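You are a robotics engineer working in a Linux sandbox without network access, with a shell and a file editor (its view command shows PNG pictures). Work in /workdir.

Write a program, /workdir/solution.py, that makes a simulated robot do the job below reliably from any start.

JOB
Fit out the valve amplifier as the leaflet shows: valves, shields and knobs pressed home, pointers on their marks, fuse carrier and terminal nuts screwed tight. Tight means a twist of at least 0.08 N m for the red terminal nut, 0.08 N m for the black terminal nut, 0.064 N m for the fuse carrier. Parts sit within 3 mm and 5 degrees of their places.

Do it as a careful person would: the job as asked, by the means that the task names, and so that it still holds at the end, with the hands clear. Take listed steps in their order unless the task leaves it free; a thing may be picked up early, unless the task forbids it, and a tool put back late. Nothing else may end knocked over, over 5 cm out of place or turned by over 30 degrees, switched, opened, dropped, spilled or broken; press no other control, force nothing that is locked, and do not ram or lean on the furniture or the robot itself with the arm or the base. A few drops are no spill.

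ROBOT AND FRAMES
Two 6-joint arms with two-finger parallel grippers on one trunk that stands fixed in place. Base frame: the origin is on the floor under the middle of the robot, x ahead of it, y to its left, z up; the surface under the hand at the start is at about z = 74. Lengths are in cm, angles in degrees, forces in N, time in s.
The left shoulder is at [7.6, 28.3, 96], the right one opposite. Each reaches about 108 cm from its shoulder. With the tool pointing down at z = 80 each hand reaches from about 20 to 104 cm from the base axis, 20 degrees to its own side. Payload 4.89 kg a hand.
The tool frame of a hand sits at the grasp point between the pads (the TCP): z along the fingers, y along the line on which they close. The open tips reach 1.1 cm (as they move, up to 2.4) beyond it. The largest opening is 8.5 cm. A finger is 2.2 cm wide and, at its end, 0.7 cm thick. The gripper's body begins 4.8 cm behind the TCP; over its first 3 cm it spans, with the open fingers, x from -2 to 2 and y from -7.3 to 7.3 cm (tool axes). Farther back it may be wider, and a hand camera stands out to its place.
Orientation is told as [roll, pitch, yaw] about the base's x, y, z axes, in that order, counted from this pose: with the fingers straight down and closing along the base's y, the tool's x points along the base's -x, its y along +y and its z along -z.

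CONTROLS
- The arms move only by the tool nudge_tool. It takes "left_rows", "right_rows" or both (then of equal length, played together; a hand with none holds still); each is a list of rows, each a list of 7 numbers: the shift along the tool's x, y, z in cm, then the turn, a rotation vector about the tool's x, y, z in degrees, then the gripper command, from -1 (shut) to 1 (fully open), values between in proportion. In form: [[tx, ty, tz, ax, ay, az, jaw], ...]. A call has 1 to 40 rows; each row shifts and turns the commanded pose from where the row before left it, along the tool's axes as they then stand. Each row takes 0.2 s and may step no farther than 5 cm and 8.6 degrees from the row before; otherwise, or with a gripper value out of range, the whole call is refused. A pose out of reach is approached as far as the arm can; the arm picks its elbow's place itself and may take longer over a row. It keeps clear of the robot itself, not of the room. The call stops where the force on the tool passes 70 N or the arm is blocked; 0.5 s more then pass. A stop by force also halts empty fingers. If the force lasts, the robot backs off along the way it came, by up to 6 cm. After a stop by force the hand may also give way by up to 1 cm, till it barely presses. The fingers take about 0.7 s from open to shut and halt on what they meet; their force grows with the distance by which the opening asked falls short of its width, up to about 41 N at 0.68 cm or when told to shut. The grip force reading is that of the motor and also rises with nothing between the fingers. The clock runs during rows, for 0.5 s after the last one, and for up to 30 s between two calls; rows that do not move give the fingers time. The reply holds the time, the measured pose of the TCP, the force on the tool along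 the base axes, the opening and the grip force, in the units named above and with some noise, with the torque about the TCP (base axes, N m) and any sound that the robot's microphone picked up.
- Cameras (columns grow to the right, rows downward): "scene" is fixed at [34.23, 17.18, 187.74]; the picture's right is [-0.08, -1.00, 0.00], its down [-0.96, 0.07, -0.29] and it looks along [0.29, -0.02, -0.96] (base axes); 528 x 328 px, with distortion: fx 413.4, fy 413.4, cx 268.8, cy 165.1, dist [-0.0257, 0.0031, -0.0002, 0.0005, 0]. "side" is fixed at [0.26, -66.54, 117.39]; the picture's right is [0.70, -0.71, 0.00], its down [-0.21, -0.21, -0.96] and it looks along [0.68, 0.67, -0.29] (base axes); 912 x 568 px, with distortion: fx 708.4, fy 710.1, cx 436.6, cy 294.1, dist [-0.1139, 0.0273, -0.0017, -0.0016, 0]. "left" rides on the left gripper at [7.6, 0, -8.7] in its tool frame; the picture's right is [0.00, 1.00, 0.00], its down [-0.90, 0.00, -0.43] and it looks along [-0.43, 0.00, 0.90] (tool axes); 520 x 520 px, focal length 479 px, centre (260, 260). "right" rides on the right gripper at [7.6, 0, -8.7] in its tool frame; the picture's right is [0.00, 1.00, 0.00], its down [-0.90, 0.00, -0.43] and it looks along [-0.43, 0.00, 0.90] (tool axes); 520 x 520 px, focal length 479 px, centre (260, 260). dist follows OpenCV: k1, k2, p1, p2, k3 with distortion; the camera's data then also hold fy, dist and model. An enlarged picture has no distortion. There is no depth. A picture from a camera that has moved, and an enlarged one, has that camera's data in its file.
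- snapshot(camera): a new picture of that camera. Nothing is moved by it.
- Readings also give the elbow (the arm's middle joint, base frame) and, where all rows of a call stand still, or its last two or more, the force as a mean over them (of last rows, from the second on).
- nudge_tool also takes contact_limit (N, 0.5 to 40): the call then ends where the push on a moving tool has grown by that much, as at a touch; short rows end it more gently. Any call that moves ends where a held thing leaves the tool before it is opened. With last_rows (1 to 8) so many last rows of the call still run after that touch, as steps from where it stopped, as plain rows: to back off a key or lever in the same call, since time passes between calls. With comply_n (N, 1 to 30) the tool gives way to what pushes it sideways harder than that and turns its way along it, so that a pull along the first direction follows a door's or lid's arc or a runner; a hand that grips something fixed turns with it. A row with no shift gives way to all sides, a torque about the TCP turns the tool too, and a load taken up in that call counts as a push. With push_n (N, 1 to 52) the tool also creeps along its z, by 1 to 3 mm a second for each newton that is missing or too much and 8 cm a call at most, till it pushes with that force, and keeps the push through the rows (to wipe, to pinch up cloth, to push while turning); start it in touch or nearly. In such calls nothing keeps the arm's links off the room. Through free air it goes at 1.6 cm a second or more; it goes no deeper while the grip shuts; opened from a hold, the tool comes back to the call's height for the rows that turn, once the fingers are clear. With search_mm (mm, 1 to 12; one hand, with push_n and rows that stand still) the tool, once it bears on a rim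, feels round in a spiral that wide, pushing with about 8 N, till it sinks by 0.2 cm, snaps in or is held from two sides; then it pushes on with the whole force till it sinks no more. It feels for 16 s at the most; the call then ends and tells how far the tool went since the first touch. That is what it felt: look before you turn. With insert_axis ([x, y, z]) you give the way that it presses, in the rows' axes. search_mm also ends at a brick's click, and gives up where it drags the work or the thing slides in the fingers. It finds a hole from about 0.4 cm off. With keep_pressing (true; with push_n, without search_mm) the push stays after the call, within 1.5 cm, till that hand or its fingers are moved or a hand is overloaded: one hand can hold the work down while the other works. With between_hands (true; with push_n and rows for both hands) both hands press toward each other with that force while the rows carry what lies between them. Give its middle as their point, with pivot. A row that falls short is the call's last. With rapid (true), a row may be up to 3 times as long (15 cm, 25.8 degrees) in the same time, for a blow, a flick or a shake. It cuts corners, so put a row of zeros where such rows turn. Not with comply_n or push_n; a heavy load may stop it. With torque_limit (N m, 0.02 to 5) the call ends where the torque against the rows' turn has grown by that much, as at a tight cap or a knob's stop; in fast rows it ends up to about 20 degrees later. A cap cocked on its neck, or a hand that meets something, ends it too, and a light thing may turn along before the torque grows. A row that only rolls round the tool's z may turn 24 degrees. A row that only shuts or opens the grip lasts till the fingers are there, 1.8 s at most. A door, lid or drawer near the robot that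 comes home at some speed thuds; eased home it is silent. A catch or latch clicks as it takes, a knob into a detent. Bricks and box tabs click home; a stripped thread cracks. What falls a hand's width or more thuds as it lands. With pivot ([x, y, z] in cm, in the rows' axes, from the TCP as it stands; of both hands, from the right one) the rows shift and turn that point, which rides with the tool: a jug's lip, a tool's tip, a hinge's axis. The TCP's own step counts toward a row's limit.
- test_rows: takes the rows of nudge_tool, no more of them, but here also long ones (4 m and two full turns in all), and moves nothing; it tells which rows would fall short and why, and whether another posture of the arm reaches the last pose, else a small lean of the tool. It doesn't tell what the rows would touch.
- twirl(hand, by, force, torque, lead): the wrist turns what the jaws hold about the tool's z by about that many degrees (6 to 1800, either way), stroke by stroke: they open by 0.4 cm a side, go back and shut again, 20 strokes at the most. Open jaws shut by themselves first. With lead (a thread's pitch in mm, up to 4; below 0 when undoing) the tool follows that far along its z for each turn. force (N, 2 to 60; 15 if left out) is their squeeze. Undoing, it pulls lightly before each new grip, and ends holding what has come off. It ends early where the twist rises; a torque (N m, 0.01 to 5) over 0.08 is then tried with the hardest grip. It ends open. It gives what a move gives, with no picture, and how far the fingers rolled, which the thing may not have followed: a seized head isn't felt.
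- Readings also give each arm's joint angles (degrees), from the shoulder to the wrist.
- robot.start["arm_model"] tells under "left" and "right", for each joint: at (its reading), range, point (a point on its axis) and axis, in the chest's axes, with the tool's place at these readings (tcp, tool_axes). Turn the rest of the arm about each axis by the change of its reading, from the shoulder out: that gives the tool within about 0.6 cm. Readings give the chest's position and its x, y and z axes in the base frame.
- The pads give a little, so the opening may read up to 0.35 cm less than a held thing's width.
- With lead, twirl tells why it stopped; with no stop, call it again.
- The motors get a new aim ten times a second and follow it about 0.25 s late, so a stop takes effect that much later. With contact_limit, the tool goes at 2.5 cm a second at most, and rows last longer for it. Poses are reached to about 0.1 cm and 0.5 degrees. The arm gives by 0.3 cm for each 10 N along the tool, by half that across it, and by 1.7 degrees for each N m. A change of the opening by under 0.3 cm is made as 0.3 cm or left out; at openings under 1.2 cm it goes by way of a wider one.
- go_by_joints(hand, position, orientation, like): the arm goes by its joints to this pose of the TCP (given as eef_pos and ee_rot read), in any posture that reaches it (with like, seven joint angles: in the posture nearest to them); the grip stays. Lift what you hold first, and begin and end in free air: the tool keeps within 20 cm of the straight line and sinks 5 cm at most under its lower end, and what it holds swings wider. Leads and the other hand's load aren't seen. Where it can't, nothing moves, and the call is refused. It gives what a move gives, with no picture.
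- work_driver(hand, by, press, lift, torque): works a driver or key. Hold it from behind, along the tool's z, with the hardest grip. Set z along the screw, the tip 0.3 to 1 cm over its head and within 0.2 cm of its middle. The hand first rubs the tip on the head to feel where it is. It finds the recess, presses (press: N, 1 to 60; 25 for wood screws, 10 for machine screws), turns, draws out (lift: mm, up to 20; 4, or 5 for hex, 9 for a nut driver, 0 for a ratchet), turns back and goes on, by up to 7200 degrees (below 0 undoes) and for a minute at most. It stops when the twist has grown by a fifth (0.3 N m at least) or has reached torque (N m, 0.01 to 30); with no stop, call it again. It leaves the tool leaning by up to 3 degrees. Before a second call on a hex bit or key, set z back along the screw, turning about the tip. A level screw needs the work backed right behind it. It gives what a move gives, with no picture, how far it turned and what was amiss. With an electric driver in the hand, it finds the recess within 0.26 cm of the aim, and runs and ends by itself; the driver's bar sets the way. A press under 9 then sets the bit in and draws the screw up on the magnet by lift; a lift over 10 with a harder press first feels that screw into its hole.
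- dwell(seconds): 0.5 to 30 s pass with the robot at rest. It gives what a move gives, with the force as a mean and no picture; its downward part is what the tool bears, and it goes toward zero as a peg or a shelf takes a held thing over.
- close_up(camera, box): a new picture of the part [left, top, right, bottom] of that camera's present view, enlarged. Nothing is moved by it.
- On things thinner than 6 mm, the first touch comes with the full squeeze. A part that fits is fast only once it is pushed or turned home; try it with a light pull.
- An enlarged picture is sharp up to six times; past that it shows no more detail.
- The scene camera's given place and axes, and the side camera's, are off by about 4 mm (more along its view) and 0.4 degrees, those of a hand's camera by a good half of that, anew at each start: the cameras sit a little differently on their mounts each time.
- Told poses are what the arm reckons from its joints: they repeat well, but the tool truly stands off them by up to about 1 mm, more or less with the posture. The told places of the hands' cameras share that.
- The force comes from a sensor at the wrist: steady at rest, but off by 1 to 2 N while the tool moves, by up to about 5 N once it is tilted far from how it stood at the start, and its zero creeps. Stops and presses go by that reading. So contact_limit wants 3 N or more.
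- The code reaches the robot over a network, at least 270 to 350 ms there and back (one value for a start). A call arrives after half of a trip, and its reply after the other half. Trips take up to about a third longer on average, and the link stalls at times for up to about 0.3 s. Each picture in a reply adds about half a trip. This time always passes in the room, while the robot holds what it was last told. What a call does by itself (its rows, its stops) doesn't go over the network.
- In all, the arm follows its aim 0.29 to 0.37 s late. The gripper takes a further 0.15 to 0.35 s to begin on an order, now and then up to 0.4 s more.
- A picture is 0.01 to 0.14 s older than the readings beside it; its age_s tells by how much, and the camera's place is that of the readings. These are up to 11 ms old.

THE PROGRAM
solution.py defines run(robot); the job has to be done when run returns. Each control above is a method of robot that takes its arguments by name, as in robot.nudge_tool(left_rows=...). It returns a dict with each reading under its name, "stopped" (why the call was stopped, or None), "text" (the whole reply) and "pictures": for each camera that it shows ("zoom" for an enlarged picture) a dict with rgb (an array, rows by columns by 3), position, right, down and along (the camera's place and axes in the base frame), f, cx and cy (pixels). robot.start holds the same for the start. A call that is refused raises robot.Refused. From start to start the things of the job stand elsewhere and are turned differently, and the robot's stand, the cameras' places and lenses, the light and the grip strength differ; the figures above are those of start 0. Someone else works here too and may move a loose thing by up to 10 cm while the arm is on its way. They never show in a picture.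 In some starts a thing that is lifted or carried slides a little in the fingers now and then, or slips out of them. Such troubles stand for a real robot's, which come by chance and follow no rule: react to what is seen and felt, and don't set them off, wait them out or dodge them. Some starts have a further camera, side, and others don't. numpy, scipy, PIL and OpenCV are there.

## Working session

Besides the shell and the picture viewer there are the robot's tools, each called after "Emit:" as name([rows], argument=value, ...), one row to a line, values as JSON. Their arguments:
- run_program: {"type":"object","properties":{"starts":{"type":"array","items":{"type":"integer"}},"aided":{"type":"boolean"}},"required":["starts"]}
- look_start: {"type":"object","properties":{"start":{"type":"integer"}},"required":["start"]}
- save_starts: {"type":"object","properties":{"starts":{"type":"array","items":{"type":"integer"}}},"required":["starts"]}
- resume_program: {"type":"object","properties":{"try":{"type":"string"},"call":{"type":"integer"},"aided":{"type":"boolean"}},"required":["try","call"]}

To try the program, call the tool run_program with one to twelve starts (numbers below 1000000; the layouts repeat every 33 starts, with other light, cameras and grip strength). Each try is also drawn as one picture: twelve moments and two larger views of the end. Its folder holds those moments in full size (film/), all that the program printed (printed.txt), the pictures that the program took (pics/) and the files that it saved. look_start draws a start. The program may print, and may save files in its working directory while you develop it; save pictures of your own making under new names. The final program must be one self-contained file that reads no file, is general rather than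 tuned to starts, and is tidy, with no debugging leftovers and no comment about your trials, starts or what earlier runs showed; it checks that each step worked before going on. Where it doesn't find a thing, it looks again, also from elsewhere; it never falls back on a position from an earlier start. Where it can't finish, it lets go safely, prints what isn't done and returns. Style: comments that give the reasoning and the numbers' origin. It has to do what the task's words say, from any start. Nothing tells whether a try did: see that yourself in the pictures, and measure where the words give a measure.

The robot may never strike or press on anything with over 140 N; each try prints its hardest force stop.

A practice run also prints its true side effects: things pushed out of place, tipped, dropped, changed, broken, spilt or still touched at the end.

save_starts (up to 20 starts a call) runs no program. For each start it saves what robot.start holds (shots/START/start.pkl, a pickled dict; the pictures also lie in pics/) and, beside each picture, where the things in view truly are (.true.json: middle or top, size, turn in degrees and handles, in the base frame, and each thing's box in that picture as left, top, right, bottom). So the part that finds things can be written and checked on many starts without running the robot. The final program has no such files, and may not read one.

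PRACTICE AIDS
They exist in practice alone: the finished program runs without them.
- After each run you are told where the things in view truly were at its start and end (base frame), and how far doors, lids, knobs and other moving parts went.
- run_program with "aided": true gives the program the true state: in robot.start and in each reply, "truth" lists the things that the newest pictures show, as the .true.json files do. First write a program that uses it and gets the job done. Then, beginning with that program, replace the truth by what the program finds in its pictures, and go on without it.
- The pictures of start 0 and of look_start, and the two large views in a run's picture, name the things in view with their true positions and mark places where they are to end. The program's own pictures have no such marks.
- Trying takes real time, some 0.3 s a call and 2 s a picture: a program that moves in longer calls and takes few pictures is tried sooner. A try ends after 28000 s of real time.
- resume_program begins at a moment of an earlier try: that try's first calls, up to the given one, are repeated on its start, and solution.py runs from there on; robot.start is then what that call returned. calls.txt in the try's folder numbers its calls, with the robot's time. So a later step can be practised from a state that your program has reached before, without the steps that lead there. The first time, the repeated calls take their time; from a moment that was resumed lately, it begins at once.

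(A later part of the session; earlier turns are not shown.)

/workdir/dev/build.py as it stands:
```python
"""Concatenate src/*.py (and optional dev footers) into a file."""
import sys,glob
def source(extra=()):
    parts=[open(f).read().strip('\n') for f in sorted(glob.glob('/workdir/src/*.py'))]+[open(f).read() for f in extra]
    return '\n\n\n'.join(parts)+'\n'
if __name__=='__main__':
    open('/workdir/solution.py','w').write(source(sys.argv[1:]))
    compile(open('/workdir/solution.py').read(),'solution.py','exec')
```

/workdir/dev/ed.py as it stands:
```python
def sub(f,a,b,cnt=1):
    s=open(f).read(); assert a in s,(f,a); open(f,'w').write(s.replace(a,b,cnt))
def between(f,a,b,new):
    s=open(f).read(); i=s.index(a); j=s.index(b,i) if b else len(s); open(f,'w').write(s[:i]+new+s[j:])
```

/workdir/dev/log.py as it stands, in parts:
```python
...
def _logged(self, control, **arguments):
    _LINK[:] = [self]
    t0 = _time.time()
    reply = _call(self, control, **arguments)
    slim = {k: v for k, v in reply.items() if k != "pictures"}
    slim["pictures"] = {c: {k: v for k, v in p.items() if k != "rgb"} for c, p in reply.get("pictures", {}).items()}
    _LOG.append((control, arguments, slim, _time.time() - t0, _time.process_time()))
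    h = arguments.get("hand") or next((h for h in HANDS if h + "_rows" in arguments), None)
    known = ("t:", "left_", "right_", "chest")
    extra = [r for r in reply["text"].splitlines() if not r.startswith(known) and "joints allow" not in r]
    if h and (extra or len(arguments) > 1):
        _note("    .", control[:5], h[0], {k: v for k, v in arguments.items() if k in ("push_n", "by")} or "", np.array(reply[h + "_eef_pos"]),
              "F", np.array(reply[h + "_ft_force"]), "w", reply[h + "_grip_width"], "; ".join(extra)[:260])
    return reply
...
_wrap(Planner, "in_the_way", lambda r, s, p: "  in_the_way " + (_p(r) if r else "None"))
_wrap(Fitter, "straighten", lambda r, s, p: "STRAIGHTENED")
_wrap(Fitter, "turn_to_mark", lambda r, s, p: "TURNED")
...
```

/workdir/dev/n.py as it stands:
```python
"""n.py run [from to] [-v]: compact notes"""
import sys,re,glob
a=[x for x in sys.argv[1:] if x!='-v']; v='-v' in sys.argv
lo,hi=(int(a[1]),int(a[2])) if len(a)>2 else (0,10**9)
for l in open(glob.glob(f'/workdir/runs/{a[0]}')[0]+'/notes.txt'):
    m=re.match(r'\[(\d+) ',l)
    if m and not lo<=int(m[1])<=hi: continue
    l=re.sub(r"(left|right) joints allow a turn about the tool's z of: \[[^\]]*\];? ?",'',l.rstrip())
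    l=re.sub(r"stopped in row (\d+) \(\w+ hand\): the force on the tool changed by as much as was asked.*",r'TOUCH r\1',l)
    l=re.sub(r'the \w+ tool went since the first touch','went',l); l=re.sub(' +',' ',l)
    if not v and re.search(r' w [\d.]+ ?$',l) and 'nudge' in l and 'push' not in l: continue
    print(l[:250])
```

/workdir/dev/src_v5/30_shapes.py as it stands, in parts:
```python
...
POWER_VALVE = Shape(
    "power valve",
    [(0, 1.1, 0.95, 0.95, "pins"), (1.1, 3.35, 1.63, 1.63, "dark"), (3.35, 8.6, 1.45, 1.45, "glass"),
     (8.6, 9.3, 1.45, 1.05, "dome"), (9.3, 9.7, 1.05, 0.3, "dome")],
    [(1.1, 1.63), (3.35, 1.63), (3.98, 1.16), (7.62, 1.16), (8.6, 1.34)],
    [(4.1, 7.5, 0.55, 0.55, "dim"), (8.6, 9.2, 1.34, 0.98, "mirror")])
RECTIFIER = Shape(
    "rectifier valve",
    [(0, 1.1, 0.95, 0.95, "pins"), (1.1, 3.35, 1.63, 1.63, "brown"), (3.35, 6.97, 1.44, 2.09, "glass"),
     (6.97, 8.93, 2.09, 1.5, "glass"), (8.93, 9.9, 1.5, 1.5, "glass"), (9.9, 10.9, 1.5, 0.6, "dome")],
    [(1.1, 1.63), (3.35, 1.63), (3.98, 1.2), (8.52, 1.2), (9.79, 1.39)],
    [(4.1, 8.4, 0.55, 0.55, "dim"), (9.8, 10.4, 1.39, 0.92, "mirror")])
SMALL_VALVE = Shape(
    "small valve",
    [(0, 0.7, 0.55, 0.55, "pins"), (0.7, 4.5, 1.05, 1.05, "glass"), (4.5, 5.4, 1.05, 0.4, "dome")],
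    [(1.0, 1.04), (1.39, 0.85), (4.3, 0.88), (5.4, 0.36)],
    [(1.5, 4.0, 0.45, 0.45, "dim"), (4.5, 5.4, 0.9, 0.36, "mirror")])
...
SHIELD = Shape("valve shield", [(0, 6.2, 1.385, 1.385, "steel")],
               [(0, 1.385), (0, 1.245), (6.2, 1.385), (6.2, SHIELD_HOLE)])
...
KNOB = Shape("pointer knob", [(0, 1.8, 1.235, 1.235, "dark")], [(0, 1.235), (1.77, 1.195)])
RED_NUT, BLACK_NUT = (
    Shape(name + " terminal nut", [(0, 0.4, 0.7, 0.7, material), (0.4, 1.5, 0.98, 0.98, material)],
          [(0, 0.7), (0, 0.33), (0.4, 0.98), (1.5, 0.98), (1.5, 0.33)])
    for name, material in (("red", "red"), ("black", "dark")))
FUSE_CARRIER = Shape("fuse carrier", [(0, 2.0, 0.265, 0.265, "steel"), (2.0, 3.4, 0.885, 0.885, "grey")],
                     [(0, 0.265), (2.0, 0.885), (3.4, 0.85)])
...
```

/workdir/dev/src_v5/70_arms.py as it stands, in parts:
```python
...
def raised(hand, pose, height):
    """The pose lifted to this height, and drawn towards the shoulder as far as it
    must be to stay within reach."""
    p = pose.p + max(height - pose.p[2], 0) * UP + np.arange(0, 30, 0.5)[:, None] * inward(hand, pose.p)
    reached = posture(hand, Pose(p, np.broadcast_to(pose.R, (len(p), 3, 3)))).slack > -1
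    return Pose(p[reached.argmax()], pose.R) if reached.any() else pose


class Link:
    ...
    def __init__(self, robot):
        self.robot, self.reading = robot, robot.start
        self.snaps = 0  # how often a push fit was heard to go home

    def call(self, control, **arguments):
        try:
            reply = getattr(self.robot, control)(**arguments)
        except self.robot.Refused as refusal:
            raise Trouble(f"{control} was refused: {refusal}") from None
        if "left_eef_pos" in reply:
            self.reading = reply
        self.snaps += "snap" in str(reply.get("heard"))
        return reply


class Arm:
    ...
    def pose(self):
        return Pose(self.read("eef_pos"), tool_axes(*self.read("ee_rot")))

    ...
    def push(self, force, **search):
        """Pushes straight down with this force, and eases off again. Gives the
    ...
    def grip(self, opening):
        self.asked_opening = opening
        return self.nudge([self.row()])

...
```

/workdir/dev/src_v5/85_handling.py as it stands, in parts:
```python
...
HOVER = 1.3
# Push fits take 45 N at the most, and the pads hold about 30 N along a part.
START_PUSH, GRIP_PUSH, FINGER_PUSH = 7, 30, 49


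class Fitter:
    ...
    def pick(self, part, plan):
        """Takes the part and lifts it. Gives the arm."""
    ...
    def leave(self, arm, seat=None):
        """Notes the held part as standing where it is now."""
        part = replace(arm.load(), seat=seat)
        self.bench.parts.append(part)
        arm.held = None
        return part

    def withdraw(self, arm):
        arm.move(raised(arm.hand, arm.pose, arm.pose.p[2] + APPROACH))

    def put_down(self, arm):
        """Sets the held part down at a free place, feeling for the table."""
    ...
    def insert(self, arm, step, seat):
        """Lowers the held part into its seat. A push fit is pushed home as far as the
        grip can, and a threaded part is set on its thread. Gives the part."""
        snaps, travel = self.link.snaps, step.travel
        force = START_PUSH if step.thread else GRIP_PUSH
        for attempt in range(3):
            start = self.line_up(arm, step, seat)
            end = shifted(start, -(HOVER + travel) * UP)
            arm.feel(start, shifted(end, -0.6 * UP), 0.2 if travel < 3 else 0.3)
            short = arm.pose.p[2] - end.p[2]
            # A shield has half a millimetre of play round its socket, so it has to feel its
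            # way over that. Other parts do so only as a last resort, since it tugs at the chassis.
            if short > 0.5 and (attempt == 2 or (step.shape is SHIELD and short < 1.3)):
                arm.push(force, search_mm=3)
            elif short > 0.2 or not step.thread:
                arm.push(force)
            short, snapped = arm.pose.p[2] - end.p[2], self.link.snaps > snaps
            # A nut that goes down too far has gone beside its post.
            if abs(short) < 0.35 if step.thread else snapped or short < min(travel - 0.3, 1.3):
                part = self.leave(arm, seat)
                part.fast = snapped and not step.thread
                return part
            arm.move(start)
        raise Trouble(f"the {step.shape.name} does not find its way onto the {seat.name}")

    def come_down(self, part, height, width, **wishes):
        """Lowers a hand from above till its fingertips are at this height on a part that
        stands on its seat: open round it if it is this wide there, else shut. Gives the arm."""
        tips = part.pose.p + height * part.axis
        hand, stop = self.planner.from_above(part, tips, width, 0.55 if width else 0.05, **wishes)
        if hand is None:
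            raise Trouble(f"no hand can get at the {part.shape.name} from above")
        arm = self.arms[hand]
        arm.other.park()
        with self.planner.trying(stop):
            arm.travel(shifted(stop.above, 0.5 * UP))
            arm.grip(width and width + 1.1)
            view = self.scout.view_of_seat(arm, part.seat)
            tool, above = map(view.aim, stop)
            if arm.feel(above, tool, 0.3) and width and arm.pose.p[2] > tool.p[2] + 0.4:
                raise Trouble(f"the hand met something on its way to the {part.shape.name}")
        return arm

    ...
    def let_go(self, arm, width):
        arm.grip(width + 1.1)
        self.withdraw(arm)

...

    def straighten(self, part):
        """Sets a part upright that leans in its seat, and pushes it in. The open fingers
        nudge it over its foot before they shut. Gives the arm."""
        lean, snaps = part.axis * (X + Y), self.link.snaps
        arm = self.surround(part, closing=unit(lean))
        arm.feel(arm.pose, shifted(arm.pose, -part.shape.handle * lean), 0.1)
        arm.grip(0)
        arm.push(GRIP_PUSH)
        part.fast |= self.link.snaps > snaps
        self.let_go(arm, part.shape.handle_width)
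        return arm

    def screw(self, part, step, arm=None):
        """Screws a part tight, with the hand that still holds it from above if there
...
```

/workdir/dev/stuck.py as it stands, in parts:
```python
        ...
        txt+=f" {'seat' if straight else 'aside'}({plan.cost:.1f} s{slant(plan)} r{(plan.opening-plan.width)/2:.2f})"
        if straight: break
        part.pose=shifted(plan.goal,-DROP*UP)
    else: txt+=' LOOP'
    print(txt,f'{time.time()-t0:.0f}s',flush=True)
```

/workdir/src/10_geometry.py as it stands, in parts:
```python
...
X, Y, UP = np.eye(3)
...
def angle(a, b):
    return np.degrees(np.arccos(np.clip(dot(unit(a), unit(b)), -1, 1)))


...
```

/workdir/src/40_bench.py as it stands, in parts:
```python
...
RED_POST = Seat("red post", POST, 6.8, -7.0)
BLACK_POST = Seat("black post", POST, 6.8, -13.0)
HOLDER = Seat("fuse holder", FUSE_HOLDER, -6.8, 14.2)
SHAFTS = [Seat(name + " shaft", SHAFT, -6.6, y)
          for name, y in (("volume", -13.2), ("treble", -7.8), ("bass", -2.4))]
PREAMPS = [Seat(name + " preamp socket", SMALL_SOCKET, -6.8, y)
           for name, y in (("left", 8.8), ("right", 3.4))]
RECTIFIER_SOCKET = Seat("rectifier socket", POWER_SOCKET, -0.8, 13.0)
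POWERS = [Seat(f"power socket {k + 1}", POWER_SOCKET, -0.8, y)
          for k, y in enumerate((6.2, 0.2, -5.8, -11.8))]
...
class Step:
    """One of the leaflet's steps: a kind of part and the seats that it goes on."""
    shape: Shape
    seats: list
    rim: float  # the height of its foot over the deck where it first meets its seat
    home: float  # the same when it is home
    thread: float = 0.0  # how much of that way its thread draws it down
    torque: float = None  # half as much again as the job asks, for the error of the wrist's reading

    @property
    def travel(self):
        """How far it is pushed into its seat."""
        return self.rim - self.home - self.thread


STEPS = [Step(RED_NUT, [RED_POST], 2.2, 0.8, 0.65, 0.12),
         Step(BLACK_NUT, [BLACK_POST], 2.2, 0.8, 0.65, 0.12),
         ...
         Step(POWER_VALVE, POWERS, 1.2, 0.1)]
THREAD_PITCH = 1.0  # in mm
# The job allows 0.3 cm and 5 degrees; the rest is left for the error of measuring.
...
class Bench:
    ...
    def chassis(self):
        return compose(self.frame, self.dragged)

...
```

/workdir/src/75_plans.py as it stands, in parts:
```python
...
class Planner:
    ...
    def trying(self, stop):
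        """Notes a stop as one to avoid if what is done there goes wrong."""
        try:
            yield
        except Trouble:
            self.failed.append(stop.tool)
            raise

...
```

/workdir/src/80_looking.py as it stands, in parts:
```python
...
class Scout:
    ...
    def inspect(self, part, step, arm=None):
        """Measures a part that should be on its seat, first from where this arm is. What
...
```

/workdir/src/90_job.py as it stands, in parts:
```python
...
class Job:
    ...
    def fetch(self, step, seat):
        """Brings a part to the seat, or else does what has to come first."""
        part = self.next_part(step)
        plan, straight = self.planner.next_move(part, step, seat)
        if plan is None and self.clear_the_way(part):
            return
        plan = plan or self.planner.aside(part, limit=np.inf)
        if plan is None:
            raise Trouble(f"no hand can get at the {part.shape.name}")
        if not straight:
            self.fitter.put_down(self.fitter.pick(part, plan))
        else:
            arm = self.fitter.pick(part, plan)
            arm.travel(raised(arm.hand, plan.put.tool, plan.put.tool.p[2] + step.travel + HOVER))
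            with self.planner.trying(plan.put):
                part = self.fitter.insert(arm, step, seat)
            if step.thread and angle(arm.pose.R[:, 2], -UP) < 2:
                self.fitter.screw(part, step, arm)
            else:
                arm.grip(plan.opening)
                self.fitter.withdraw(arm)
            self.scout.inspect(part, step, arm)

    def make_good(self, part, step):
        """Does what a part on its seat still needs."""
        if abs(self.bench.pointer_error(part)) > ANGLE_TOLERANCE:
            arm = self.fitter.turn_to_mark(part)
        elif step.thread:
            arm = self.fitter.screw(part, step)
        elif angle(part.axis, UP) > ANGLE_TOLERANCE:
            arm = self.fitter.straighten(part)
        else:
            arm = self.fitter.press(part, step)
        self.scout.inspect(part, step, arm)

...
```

```bash
cd /workdir && for s in 206 212 215 218 219 220 222 224 226 227 230 214; do echo -n "$s: "; awk '/== 15/{f=1} f&&/on_seat/' runs/023_start$s/notes.txt | grep -o "yaw [-0-9.]*" | tr '\n' ' '; echo -n " | first: "; awk '/== 3 /{f=1} /== 6 /{f=0} f&&/on_seat/' runs/023_start$s/notes.txt | grep -o "yaw [-0-9.]*" | tr '\n' ' '; echo; done; python dev/n.py 023_start230 261 343 | cut -c1-200; python dev/n.py 023_start224 418 448 | cut -c1-200
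```

```text
206: yaw 1.4 yaw 1.6 yaw -2.4  | first: yaw 2.2 yaw 2.4 yaw -1.7 
212: yaw 1.4 yaw 0.3 yaw -0.0  | first: yaw 1.0 yaw 0.2 yaw 0.1 
215: yaw -0.6 yaw 1.0 yaw 0.4  | first: yaw -0.2 yaw 1.2 yaw -0.0 
218: yaw -0.5 yaw 0.0 yaw -1.0  | first: yaw -0.5 yaw 0.3 yaw -0.5 
219: yaw -3.4 yaw 1.7 yaw -1.3  | first: yaw -3.1 yaw 2.4 yaw 2.4 yaw -0.8 
220: yaw 0.6 yaw 1.2 yaw 1.4  | first: yaw 0.9 yaw 1.3 yaw 1.3 
222: yaw 1.4 yaw -0.3 yaw 1.2  | first: yaw 1.4 yaw -0.1 yaw 1.6 
224: yaw 2.3 yaw 0.4 yaw 0.2  | first: yaw 2.1 yaw 65.7 yaw 0.3 yaw 0.6 
226: yaw 2.9 yaw 0.3 yaw -1.8  | first: yaw 2.0 yaw 0.4 yaw -1.5 
227: yaw 0.3 yaw -2.3 yaw 87.2 yaw -2.2  | first: yaw 0.0 yaw -2.1 yaw -2.4 
230: yaw -2.0 yaw 0.4 yaw 0.6  | first: yaw -2.2 yaw 126.0 yaw 0.4 yaw 0.6 
214: yaw -1.4 yaw -3.5 yaw -3.3 yaw -0.1  | first: yaw -1.7 yaw -2.8 yaw -0.2 
[261 t1107] on_seat(1) [ 0.03 -0. -0.07] tilt [-0.6 0.1] yaw -0.0 edges 0.79 bare 0.15
[261 t1107] == 9 valve shield -> right preamp socket
[267 t1124] measured(2) 0.07 valve shield [ 66.23 -53.56 76.4 ] ax[ 0.42 -0.89 -0.18] moved 0.37 mark 0.22
[267 t1124] find_parts 0 of 1
[273 t1135] find_parts 0 of 1
[311 t1212] find_parts 6 of 6
[315 t1235] measured(2) 0.53 valve shield [ 44.4 -64.63 75.36] ax[ 0.47 -0.88 -0. ] moved 0.38 mark 0.86
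[315 t1235] plan right slant 30 lean 60 cost 1.3 w 2.77/3.87 straight True
[317 t1239] confirm [ 0.05 -0.03 0. ] 0.2 merit 0.51
[319 t1246] take w 2.74 off 0.02 -0.00
[326 t1270] side 92 apart
[326 t1270] in_hand(2) foot [ 0.63 -0.02 3.36] d [ 0.04 -0.02 -0.06] turn [ 0.2 -0.3 -0.1] edges [0.65, 0.72]
[327 t1276] . nudge r [65.07 -9.02 83.36] F [ 0.7 -1.1 0.6] w 2.74 TOUCH r28
[328 t1279] . nudge r {'push_n': 30} [65.07 -9. 83.28] F [-3.7 -4.2 29.7] w 2.74
[332 t1285] on_seat(1) [0.03 0.03 0.07] tilt [-0.3 -0.2] yaw -0.0 edges 0.77 bare 0.19
[339 t1309] . nudge l {'push_n': 24.5} [66.21 -8.76 88.7 ] F [-2.6 2.1 23.5] w 0.0
[340 t1311] . nudge l {'push_n': 49} [66.2 -8.73 88.6 ] F [-9. 6.9 48.2] w 0.0 heard: snap
[343 t1315] on_seat(1) [-0.01 0.01 -0.05] tilt [-0.1 0. ] yaw -0.0 edges 0.72 bare 0.35
[343 t1315] == 10 rectifier valve -> rectifier socket
[418 t1581] side 94 apart
[418 t1581] in_hand(2) foot [1.29 0.02 3.05] d [ 0.02 0.02 -0.01] turn [-0.7 0.7 0.7] edges [0.66, 0.67]
[419 t1585] . nudge r [ 65.96 -13.12 84.26] F [ 1.3 0.3 -0.2] w 3.28 TOUCH r13
[420 t1588] . nudge r {'push_n': 30} [ 65.88 -13.13 83.59] F [-3.2 -0.3 28.7] w 3.23
[424 t1594] on_seat(1) [-0.02 -0.02 0.51] tilt [-4.7 -0.6] yaw -0.2 edges 0.66 bare 0.12
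[427 t1601] on_seat(2) [-0.02 -0.01 0.53] tilt [-5.1 -0.7] yaw -0.2 edges 0.66 bare 0.11
[429 t1605] on_seat(3) [-0.01 -0.01 0.52] tilt [-5. -0.7] yaw -0.2 edges 0.66 bare 0.15
[437 t1632] . nudge l {'push_n': 30} [ 67.26 -12.85 88.74] F [-3.3 1.3 30.6] w 2.88 heard: snap
[440 t1638] STRAIGHTENED
[441 t1638] on_seat(1) [-0.07 0.01 -0.03] tilt [ 1.4 -1.7] yaw -0.1 edges 0.60 bare 0.24
[441 t1638] == 14 power valve -> power socket 4
[447 t1654] measured(2) 0.53 power valve [ 65.69 -47.3 76.28] ax[-0.6 0.8 0.01] moved 0.07 mark 0.50
[447 t1654] plan right slant 30 lean 59 cost 1.1 w 2.9/4.00 straight True
```

```bash
cd /workdir/dev && python - <<'E'
from ed import *
S='/workdir/src/'
sub(S+'40_bench.py','''    home: float  # the same when it is home
''','''    home: float  # the same when it is home
    push: float  # how hard it is pushed while it is held, in N
''')
between(S+'40_bench.py','STEPS = [Step(RED_NUT','THREAD_PITCH','''# A thread needs only a light push to start. Along a part the pads hold about 30 N, but less
# on a shield's smooth steel; a leaning hand that slid down it would strike the chassis.
STEPS = [Step(RED_NUT, [RED_POST], 2.2, 0.8, 7, 0.65, 0.12),
         Step(BLACK_NUT, [BLACK_POST], 2.2, 0.8, 7, 0.65, 0.12),
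         Step(FUSE_CARRIER, [HOLDER], 2.2, 0.2, 7, 0.3, 0.096),
         Step(KNOB, SHAFTS, 1.6, 0.3, 30),
         Step(SMALL_VALVE, PREAMPS, 0.9, 0.2, 30),
         Step(SHIELD, PREAMPS, 5.6, 0.05, 16),
         Step(RECTIFIER, [RECTIFIER_SOCKET], 1.2, 0.1, 30),
         Step(POWER_VALVE, POWERS, 1.2, 0.1, 30)]
''')
sub(S+'70_arms.py','''        self.snaps = 0  # how often a push fit was heard to go home
''','''        self.snaps = 0  # how often a push fit was heard to snap in, less how often one popped out
''')
sub(S+'70_arms.py','''        self.snaps += "snap" in str(reply.get("heard"))
''','''        heard = str(reply.get("heard"))
        self.snaps += heard.count("snap") - heard.count("pop")
''')
H=S+'85_handling.py'
sub(H,'''# Push fits take 45 N at the most, and the pads hold about 30 N along a part.
START_PUSH, GRIP_PUSH, FINGER_PUSH = 7, 30, 49
''','''# Push fits take 45 N at the most, and the force sensor is off by a few newtons.
FINGER_PUSH = 49
''')
sub(H,'''        force = START_PUSH if step.thread else GRIP_PUSH
''','')
sub(H,'arm.push(force, search_mm=3)','arm.push(step.push, search_mm=3)')
sub(H,'arm.push(force)\n','arm.push(step.push)\n')
sub(H,'''                part = self.leave(arm, seat)
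                part.fast = snapped and not step.thread
                return part
''','''                return self.leave(arm, seat)
''')
sub(H,'''    def come_down(self, part, height''','''    def set_in(self, part, step, seat, plan):
        """Takes a loose part to its seat, and makes it fast there if that grip can. Gives the
        seated part and the arm."""
        arm = self.pick(part, plan)
        arm.travel(raised(arm.hand, plan.put.tool, plan.put.tool.p[2] + step.travel + HOVER))
        snaps = self.link.snaps
        with self.planner.trying(plan.put):
            part = self.insert(arm, step, seat)
        if step.thread and angle(arm.pose.R[:, 2], -UP) < 2:
            self.screw(part, step, arm)
        else:
            arm.grip(plan.opening)
            self.withdraw(arm)
            # Only now is it sure that the hand has not pulled it out again.
            part.fast = not step.thread and self.link.snaps > snaps
        return part, arm

    def come_down(self, part, height''')
sub(H,'def straighten(self, part):','def straighten(self, part, step):')
sub(H,'''        lean, snaps = part.axis * (X + Y), self.link.snaps
''','''        lean, snaps = part.axis * (X + Y), self.link.snaps - part.fast
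''')
sub(H,'''        arm.push(GRIP_PUSH)
        part.fast |= self.link.snaps > snaps
        self.let_go(arm, part.shape.handle_width)
''','''        arm.push(step.push)
        self.let_go(arm, part.shape.handle_width)
        part.fast = self.link.snaps > snaps
''')
J=S+'90_job.py'
between(J,'''        if not straight:
            self.fitter.put_down(self.fitter.pick(part, plan))''','    def make_good','''        if straight:
            part, arm = self.fitter.set_in(part, step, seat, plan)
            self.scout.inspect(part, step, arm)
        else:
            self.fitter.put_down(self.fitter.pick(part, plan))

''')
sub(J,'self.fitter.straighten(part)','self.fitter.straighten(part, step)')
sub('log.py','lambda r, s, p: "STRAIGHTENED"','lambda r, s, p, st: "STRAIGHTENED"')
sub('log.py','''known = ("t:", "left_", "right_", "chest")''','''known = ("t:", "left_", "right_", "chest") + (() if reply.get("stopped") else ("stops so far",))''')
E
grep -n "GRIP_PUSH\|START_PUSH" *.py ../src/*; cd /workdir; python dev/build.py dev/log.py; cd dev; timeout 500 python dry.py 8 2>&1 | tail -3; cd ..; python dev/resume.py 023_start220 252 3; cat dev/resume.py
```

```text
8 left 0 robot time 1319.4 cpu 17
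state of call 233 left 11
"""resume.py run call [limit]: dev build that resumes with the state saved last before this call"""
import sys,glob,pickle,base64,zlib,subprocess
d=glob.glob('/workdir/runs/'+sys.argv[1])[0]; states=pickle.load(open(d+'/states.pkl','rb')); call=int(sys.argv[2])
s=max((a for a in states if a['call']<=call),key=lambda a:a['call'])
open('/tmp/res.py','w').write(f"_RESUME = {base64.b64encode(zlib.compress(pickle.dumps(s))).decode()!r}\n_LIMIT = {sys.argv[3] if len(sys.argv)>3 else 1}\n")
subprocess.run(['python','/workdir/dev/build.py','/tmp/res.py',*sys.argv[4:],'/workdir/dev/log.py']); print('state of call',s['call'],'left',s['left'])
```

```bash
cd /workdir/dev && python - <<'E'
from ed import *
sub('/workdir/src/85_handling.py','''        lean, snaps = part.axis * (X + Y), self.link.snaps - part.fast
''','''        # If it is fast already, its snap has been counted.
        lean, snaps = part.axis * (X + Y), self.link.snaps - part.fast
''')
E
cd ..; grep "== [89]" runs/023_start220/notes.txt; python dev/resume.py 023_start220 260 2
```

```text
[257 t1071] == 8 valve shield -> left preamp socket
[290 t1174] == 9 valve shield -> right preamp socket
state of call 257 left 10
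```

Emit:
resume_program(try="023_start220", call=257)

```text
start 220: the program ran to its end; ended at 1258 s after 61 calls; force stops 0; side effects: none; picture: runs/024_start220/film.png
truly, at the start (base frame, cm): rectifier valve middle [91.6, 26.0, 76.5], turned -133.0 degrees; power valve middle [88.1, 35.8, 76.4], turned -173.0 degrees; power valve middle [89.3, 18.8, 76.4], turned 113.0 degrees; power valve middle [88.7, -34.3, 76.4], turned -162.0 degrees; power valve middle [85.6, -40.2, 76.4], turned 64.0 degrees; small valve middle [74.0, 31.5, 79.0], turned -90.0 degrees; valve shield middle [63.4, 8.1, 76.2], turned 6.0 degrees; small valve middle [74.0, -27.0, 79.0], turned -90.0 degrees; valve shield middle [94.9, -26.7, 75.4], turned 67.0 degrees; pointer knob middle [61.7, -29.8, 75.7], turned 77.0 degrees; pointer knob middle [56.4, -19.3, 75.3], turned 168.0 degrees; pointer knob middle [69.2, -31.2, 75.7], turned 28.0 degrees; red terminal nut middle [55.2, 8.8, 74.7], turned -7.0 degrees; black terminal nut middle [55.8, 25.7, 74.7], turned 29.0 degrees; fuse carrier middle [65.4, 35.1, 75.7], turned 13.0 degrees; amplifier chassis middle [78.0, -2.0, 80.5], turned -90.0 degrees
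truly, at the end (base frame, cm): rectifier valve middle [91.7, 26.0, 76.5], turned -133.0 degrees; power valve middle [88.1, 35.7, 76.4], turned -173.0 degrees; power valve middle [89.1, 18.8, 76.4], turned 179.0 degrees; power valve middle [88.8, -34.3, 76.4], turned -162.0 degrees; power valve middle [85.7, -40.2, 76.4], turned 64.0 degrees; small valve middle [71.2, 6.8, 82.9], turned -102.0 degrees; valve shield middle [71.2, 6.8, 83.1], turned -139.0 degrees; small valve middle [71.2, 1.4, 82.9], turned -70.0 degrees; valve shield middle [71.2, 1.4, 83.1], turned 57.0 degrees; pointer knob middle [71.4, -9.8, 81.2], turned -89.0 degrees; pointer knob middle [71.4, -4.4, 81.2], turned -88.0 degrees; pointer knob middle [71.4, -15.2, 81.2], turned -89.0 degrees; red terminal nut middle [84.8, -9.0, 81.6], turned -168.0 degrees; black terminal nut middle [84.8, -15.0, 81.6], turned 32.0 degrees; fuse carrier middle [71.2, 12.2, 81.9], turned -130.0 degrees; teal recital t-shirt middle [68.9, 54.0, 77.5], its own corners (two of the hem, then the upper outer ends) [[60.8, 54.5, 74.2], [68.4, 56.3, 74.1], [70.5, 44.1, 74.1], [62.8, 61.3, 74.3]], the middle of its top edge [78.1, 48.7, 74.2], 17% lying open
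Stopped: dev limit.
Not done: the rectifier valve on the rectifier socket.
Not done: the power valve on the power socket 1.
Not done: the power valve on the power socket 2.
Not done: the power valve on the power socket 3.
Not done: the power valve on the power socket 4.
Not done: the pointer knob on the volume shaft.
Not done: the pointer knob on the treble shaft.
Not done: the pointer knob on the bass shaft.
```

```bash
cd /workdir && python dev/n.py 024_start220 | cut -c1-200
```

```text
[0 t0] == 0 valve shield -> left preamp socket
[6 t1088] measured(2) 0.63 valve shield [63.45 8.05 76.19] ax[-0.1 1. -0. ] moved 0.05 mark 0.91
[6 t1088] plan left slant 60 lean 33 cost 2.6 w 2.77/3.87 straight True
[8 t1095] confirm [-0.03 -0.04 -0.01] 0.4 merit 0.63
[10 t1102] take w 2.75 off -0.08 -0.00
[17 t1123] side 89 apart
[17 t1123] in_hand(2) foot [1.51 0. 3.36] d [-0.01 0. 0.05] turn [ 0.1 -0.3 -0.1] edges [0.76, 0.81]
[18 t1130] . nudge l [69.19 6.26 83.02] F [-0.2 -3.5 7.5] w 2.75 TOUCH r28
[19 t1132] . nudge l {'push_n': 16} [69.19 6.25 83.02] F [-0.7 -2.8 15.3] w 2.75
[23 t1138] on_seat(1) [0.05 0.03 0.04] tilt [-1. -0.3] yaw -0.1 edges 0.73 bare 0.18
[30 t1162] . nudge r {'push_n': 24.5} [71.21 6.85 88.57] F [-1.3 -1.1 24.3] w 0.0
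[31 t1165] . nudge r {'push_n': 49} [71.19 6.84 88.45] F [-9.1 -6.4 49.1] w 0.0 heard: snap
[34 t1168] on_seat(1) [-0. -0. -0.07] tilt [-0.1 -0. ] yaw -0.0 edges 0.65 bare 0.29
[34 t1168] == 1 valve shield -> right preamp socket
[38 t1180] measured(2) 0.50 valve shield [ 94.85 -26.82 75.25] ax[-0.92 0.39 0.01] moved 0.11 mark 0.82
[38 t1180] plan right slant 60 lean 29 cost 2.6 w 2.77/3.37 straight True
[42 t1194] confirm [-0.02 0.02 -0. ] 0.1 merit 0.56
[44 t1201] take w 2.75 off 0.04 0.00
[52 t1225] side 90 apart
[52 t1225] in_hand(2) foot [ 3.65 -0.01 4.32] d [-0. -0.01 0.01] turn [ 0. -0.4 -0. ] edges [0.66, 0.78]
[53 t1231] . nudge r [70.68 -0.4 86.2 ] F [2.9 1.2 1.8] w 2.75 TOUCH r25
[54 t1236] . nudge r {'push_n': 16} [70.75 -0.41 85.15] F [3.2 2.6 1. ] w 2.75 went: [0.11, 0.01, -1.01]; heard: snap; stopped in row 8 (right hand): it sank and bears again, or is held from two sides
[57 t1240] on_seat(1) [ 0. -0.05 -0.07] tilt [1.2 6.4] yaw -0.2 edges 0.61 bare 0.14
[60 t1251] on_seat(2) [ 0. -0.01 -0.08] tilt [-0.1 0.2] yaw -0.0 edges 0.65 bare 0.21
[60 t1251] == 2 rectifier valve -> rectifier socket
[60 t1251] TROUBLE dev limit
[61 t1258] end real 311 cpu 7
```

```bash
cd /workdir && python dev/build.py dev/log.py && cp -r src dev/src_v6 && sed -n '56,60p;310,312p' runs/023_start220/calls.txt | cut -c1-300; python -c "
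print([(l,297+l) for l in (1,4,11,15,18,19,0,5,7,10,13,22)])"
```

```text
56 306.7 s twirl
57 319.0 s twirl
58 321.3 s nudge_tool
59 321.6 s snapshot
60 327.5 s nudge_tool
310 1240.8 s nudge_tool
311 1242.8 s nudge_tool
312 1245.1 s nudge_tool
[(1, 298), (4, 301), (11, 308), (15, 312), (18, 315), (19, 316), (0, 297), (5, 302), (7, 304), (10, 307), (13, 310), (22, 319)]
```

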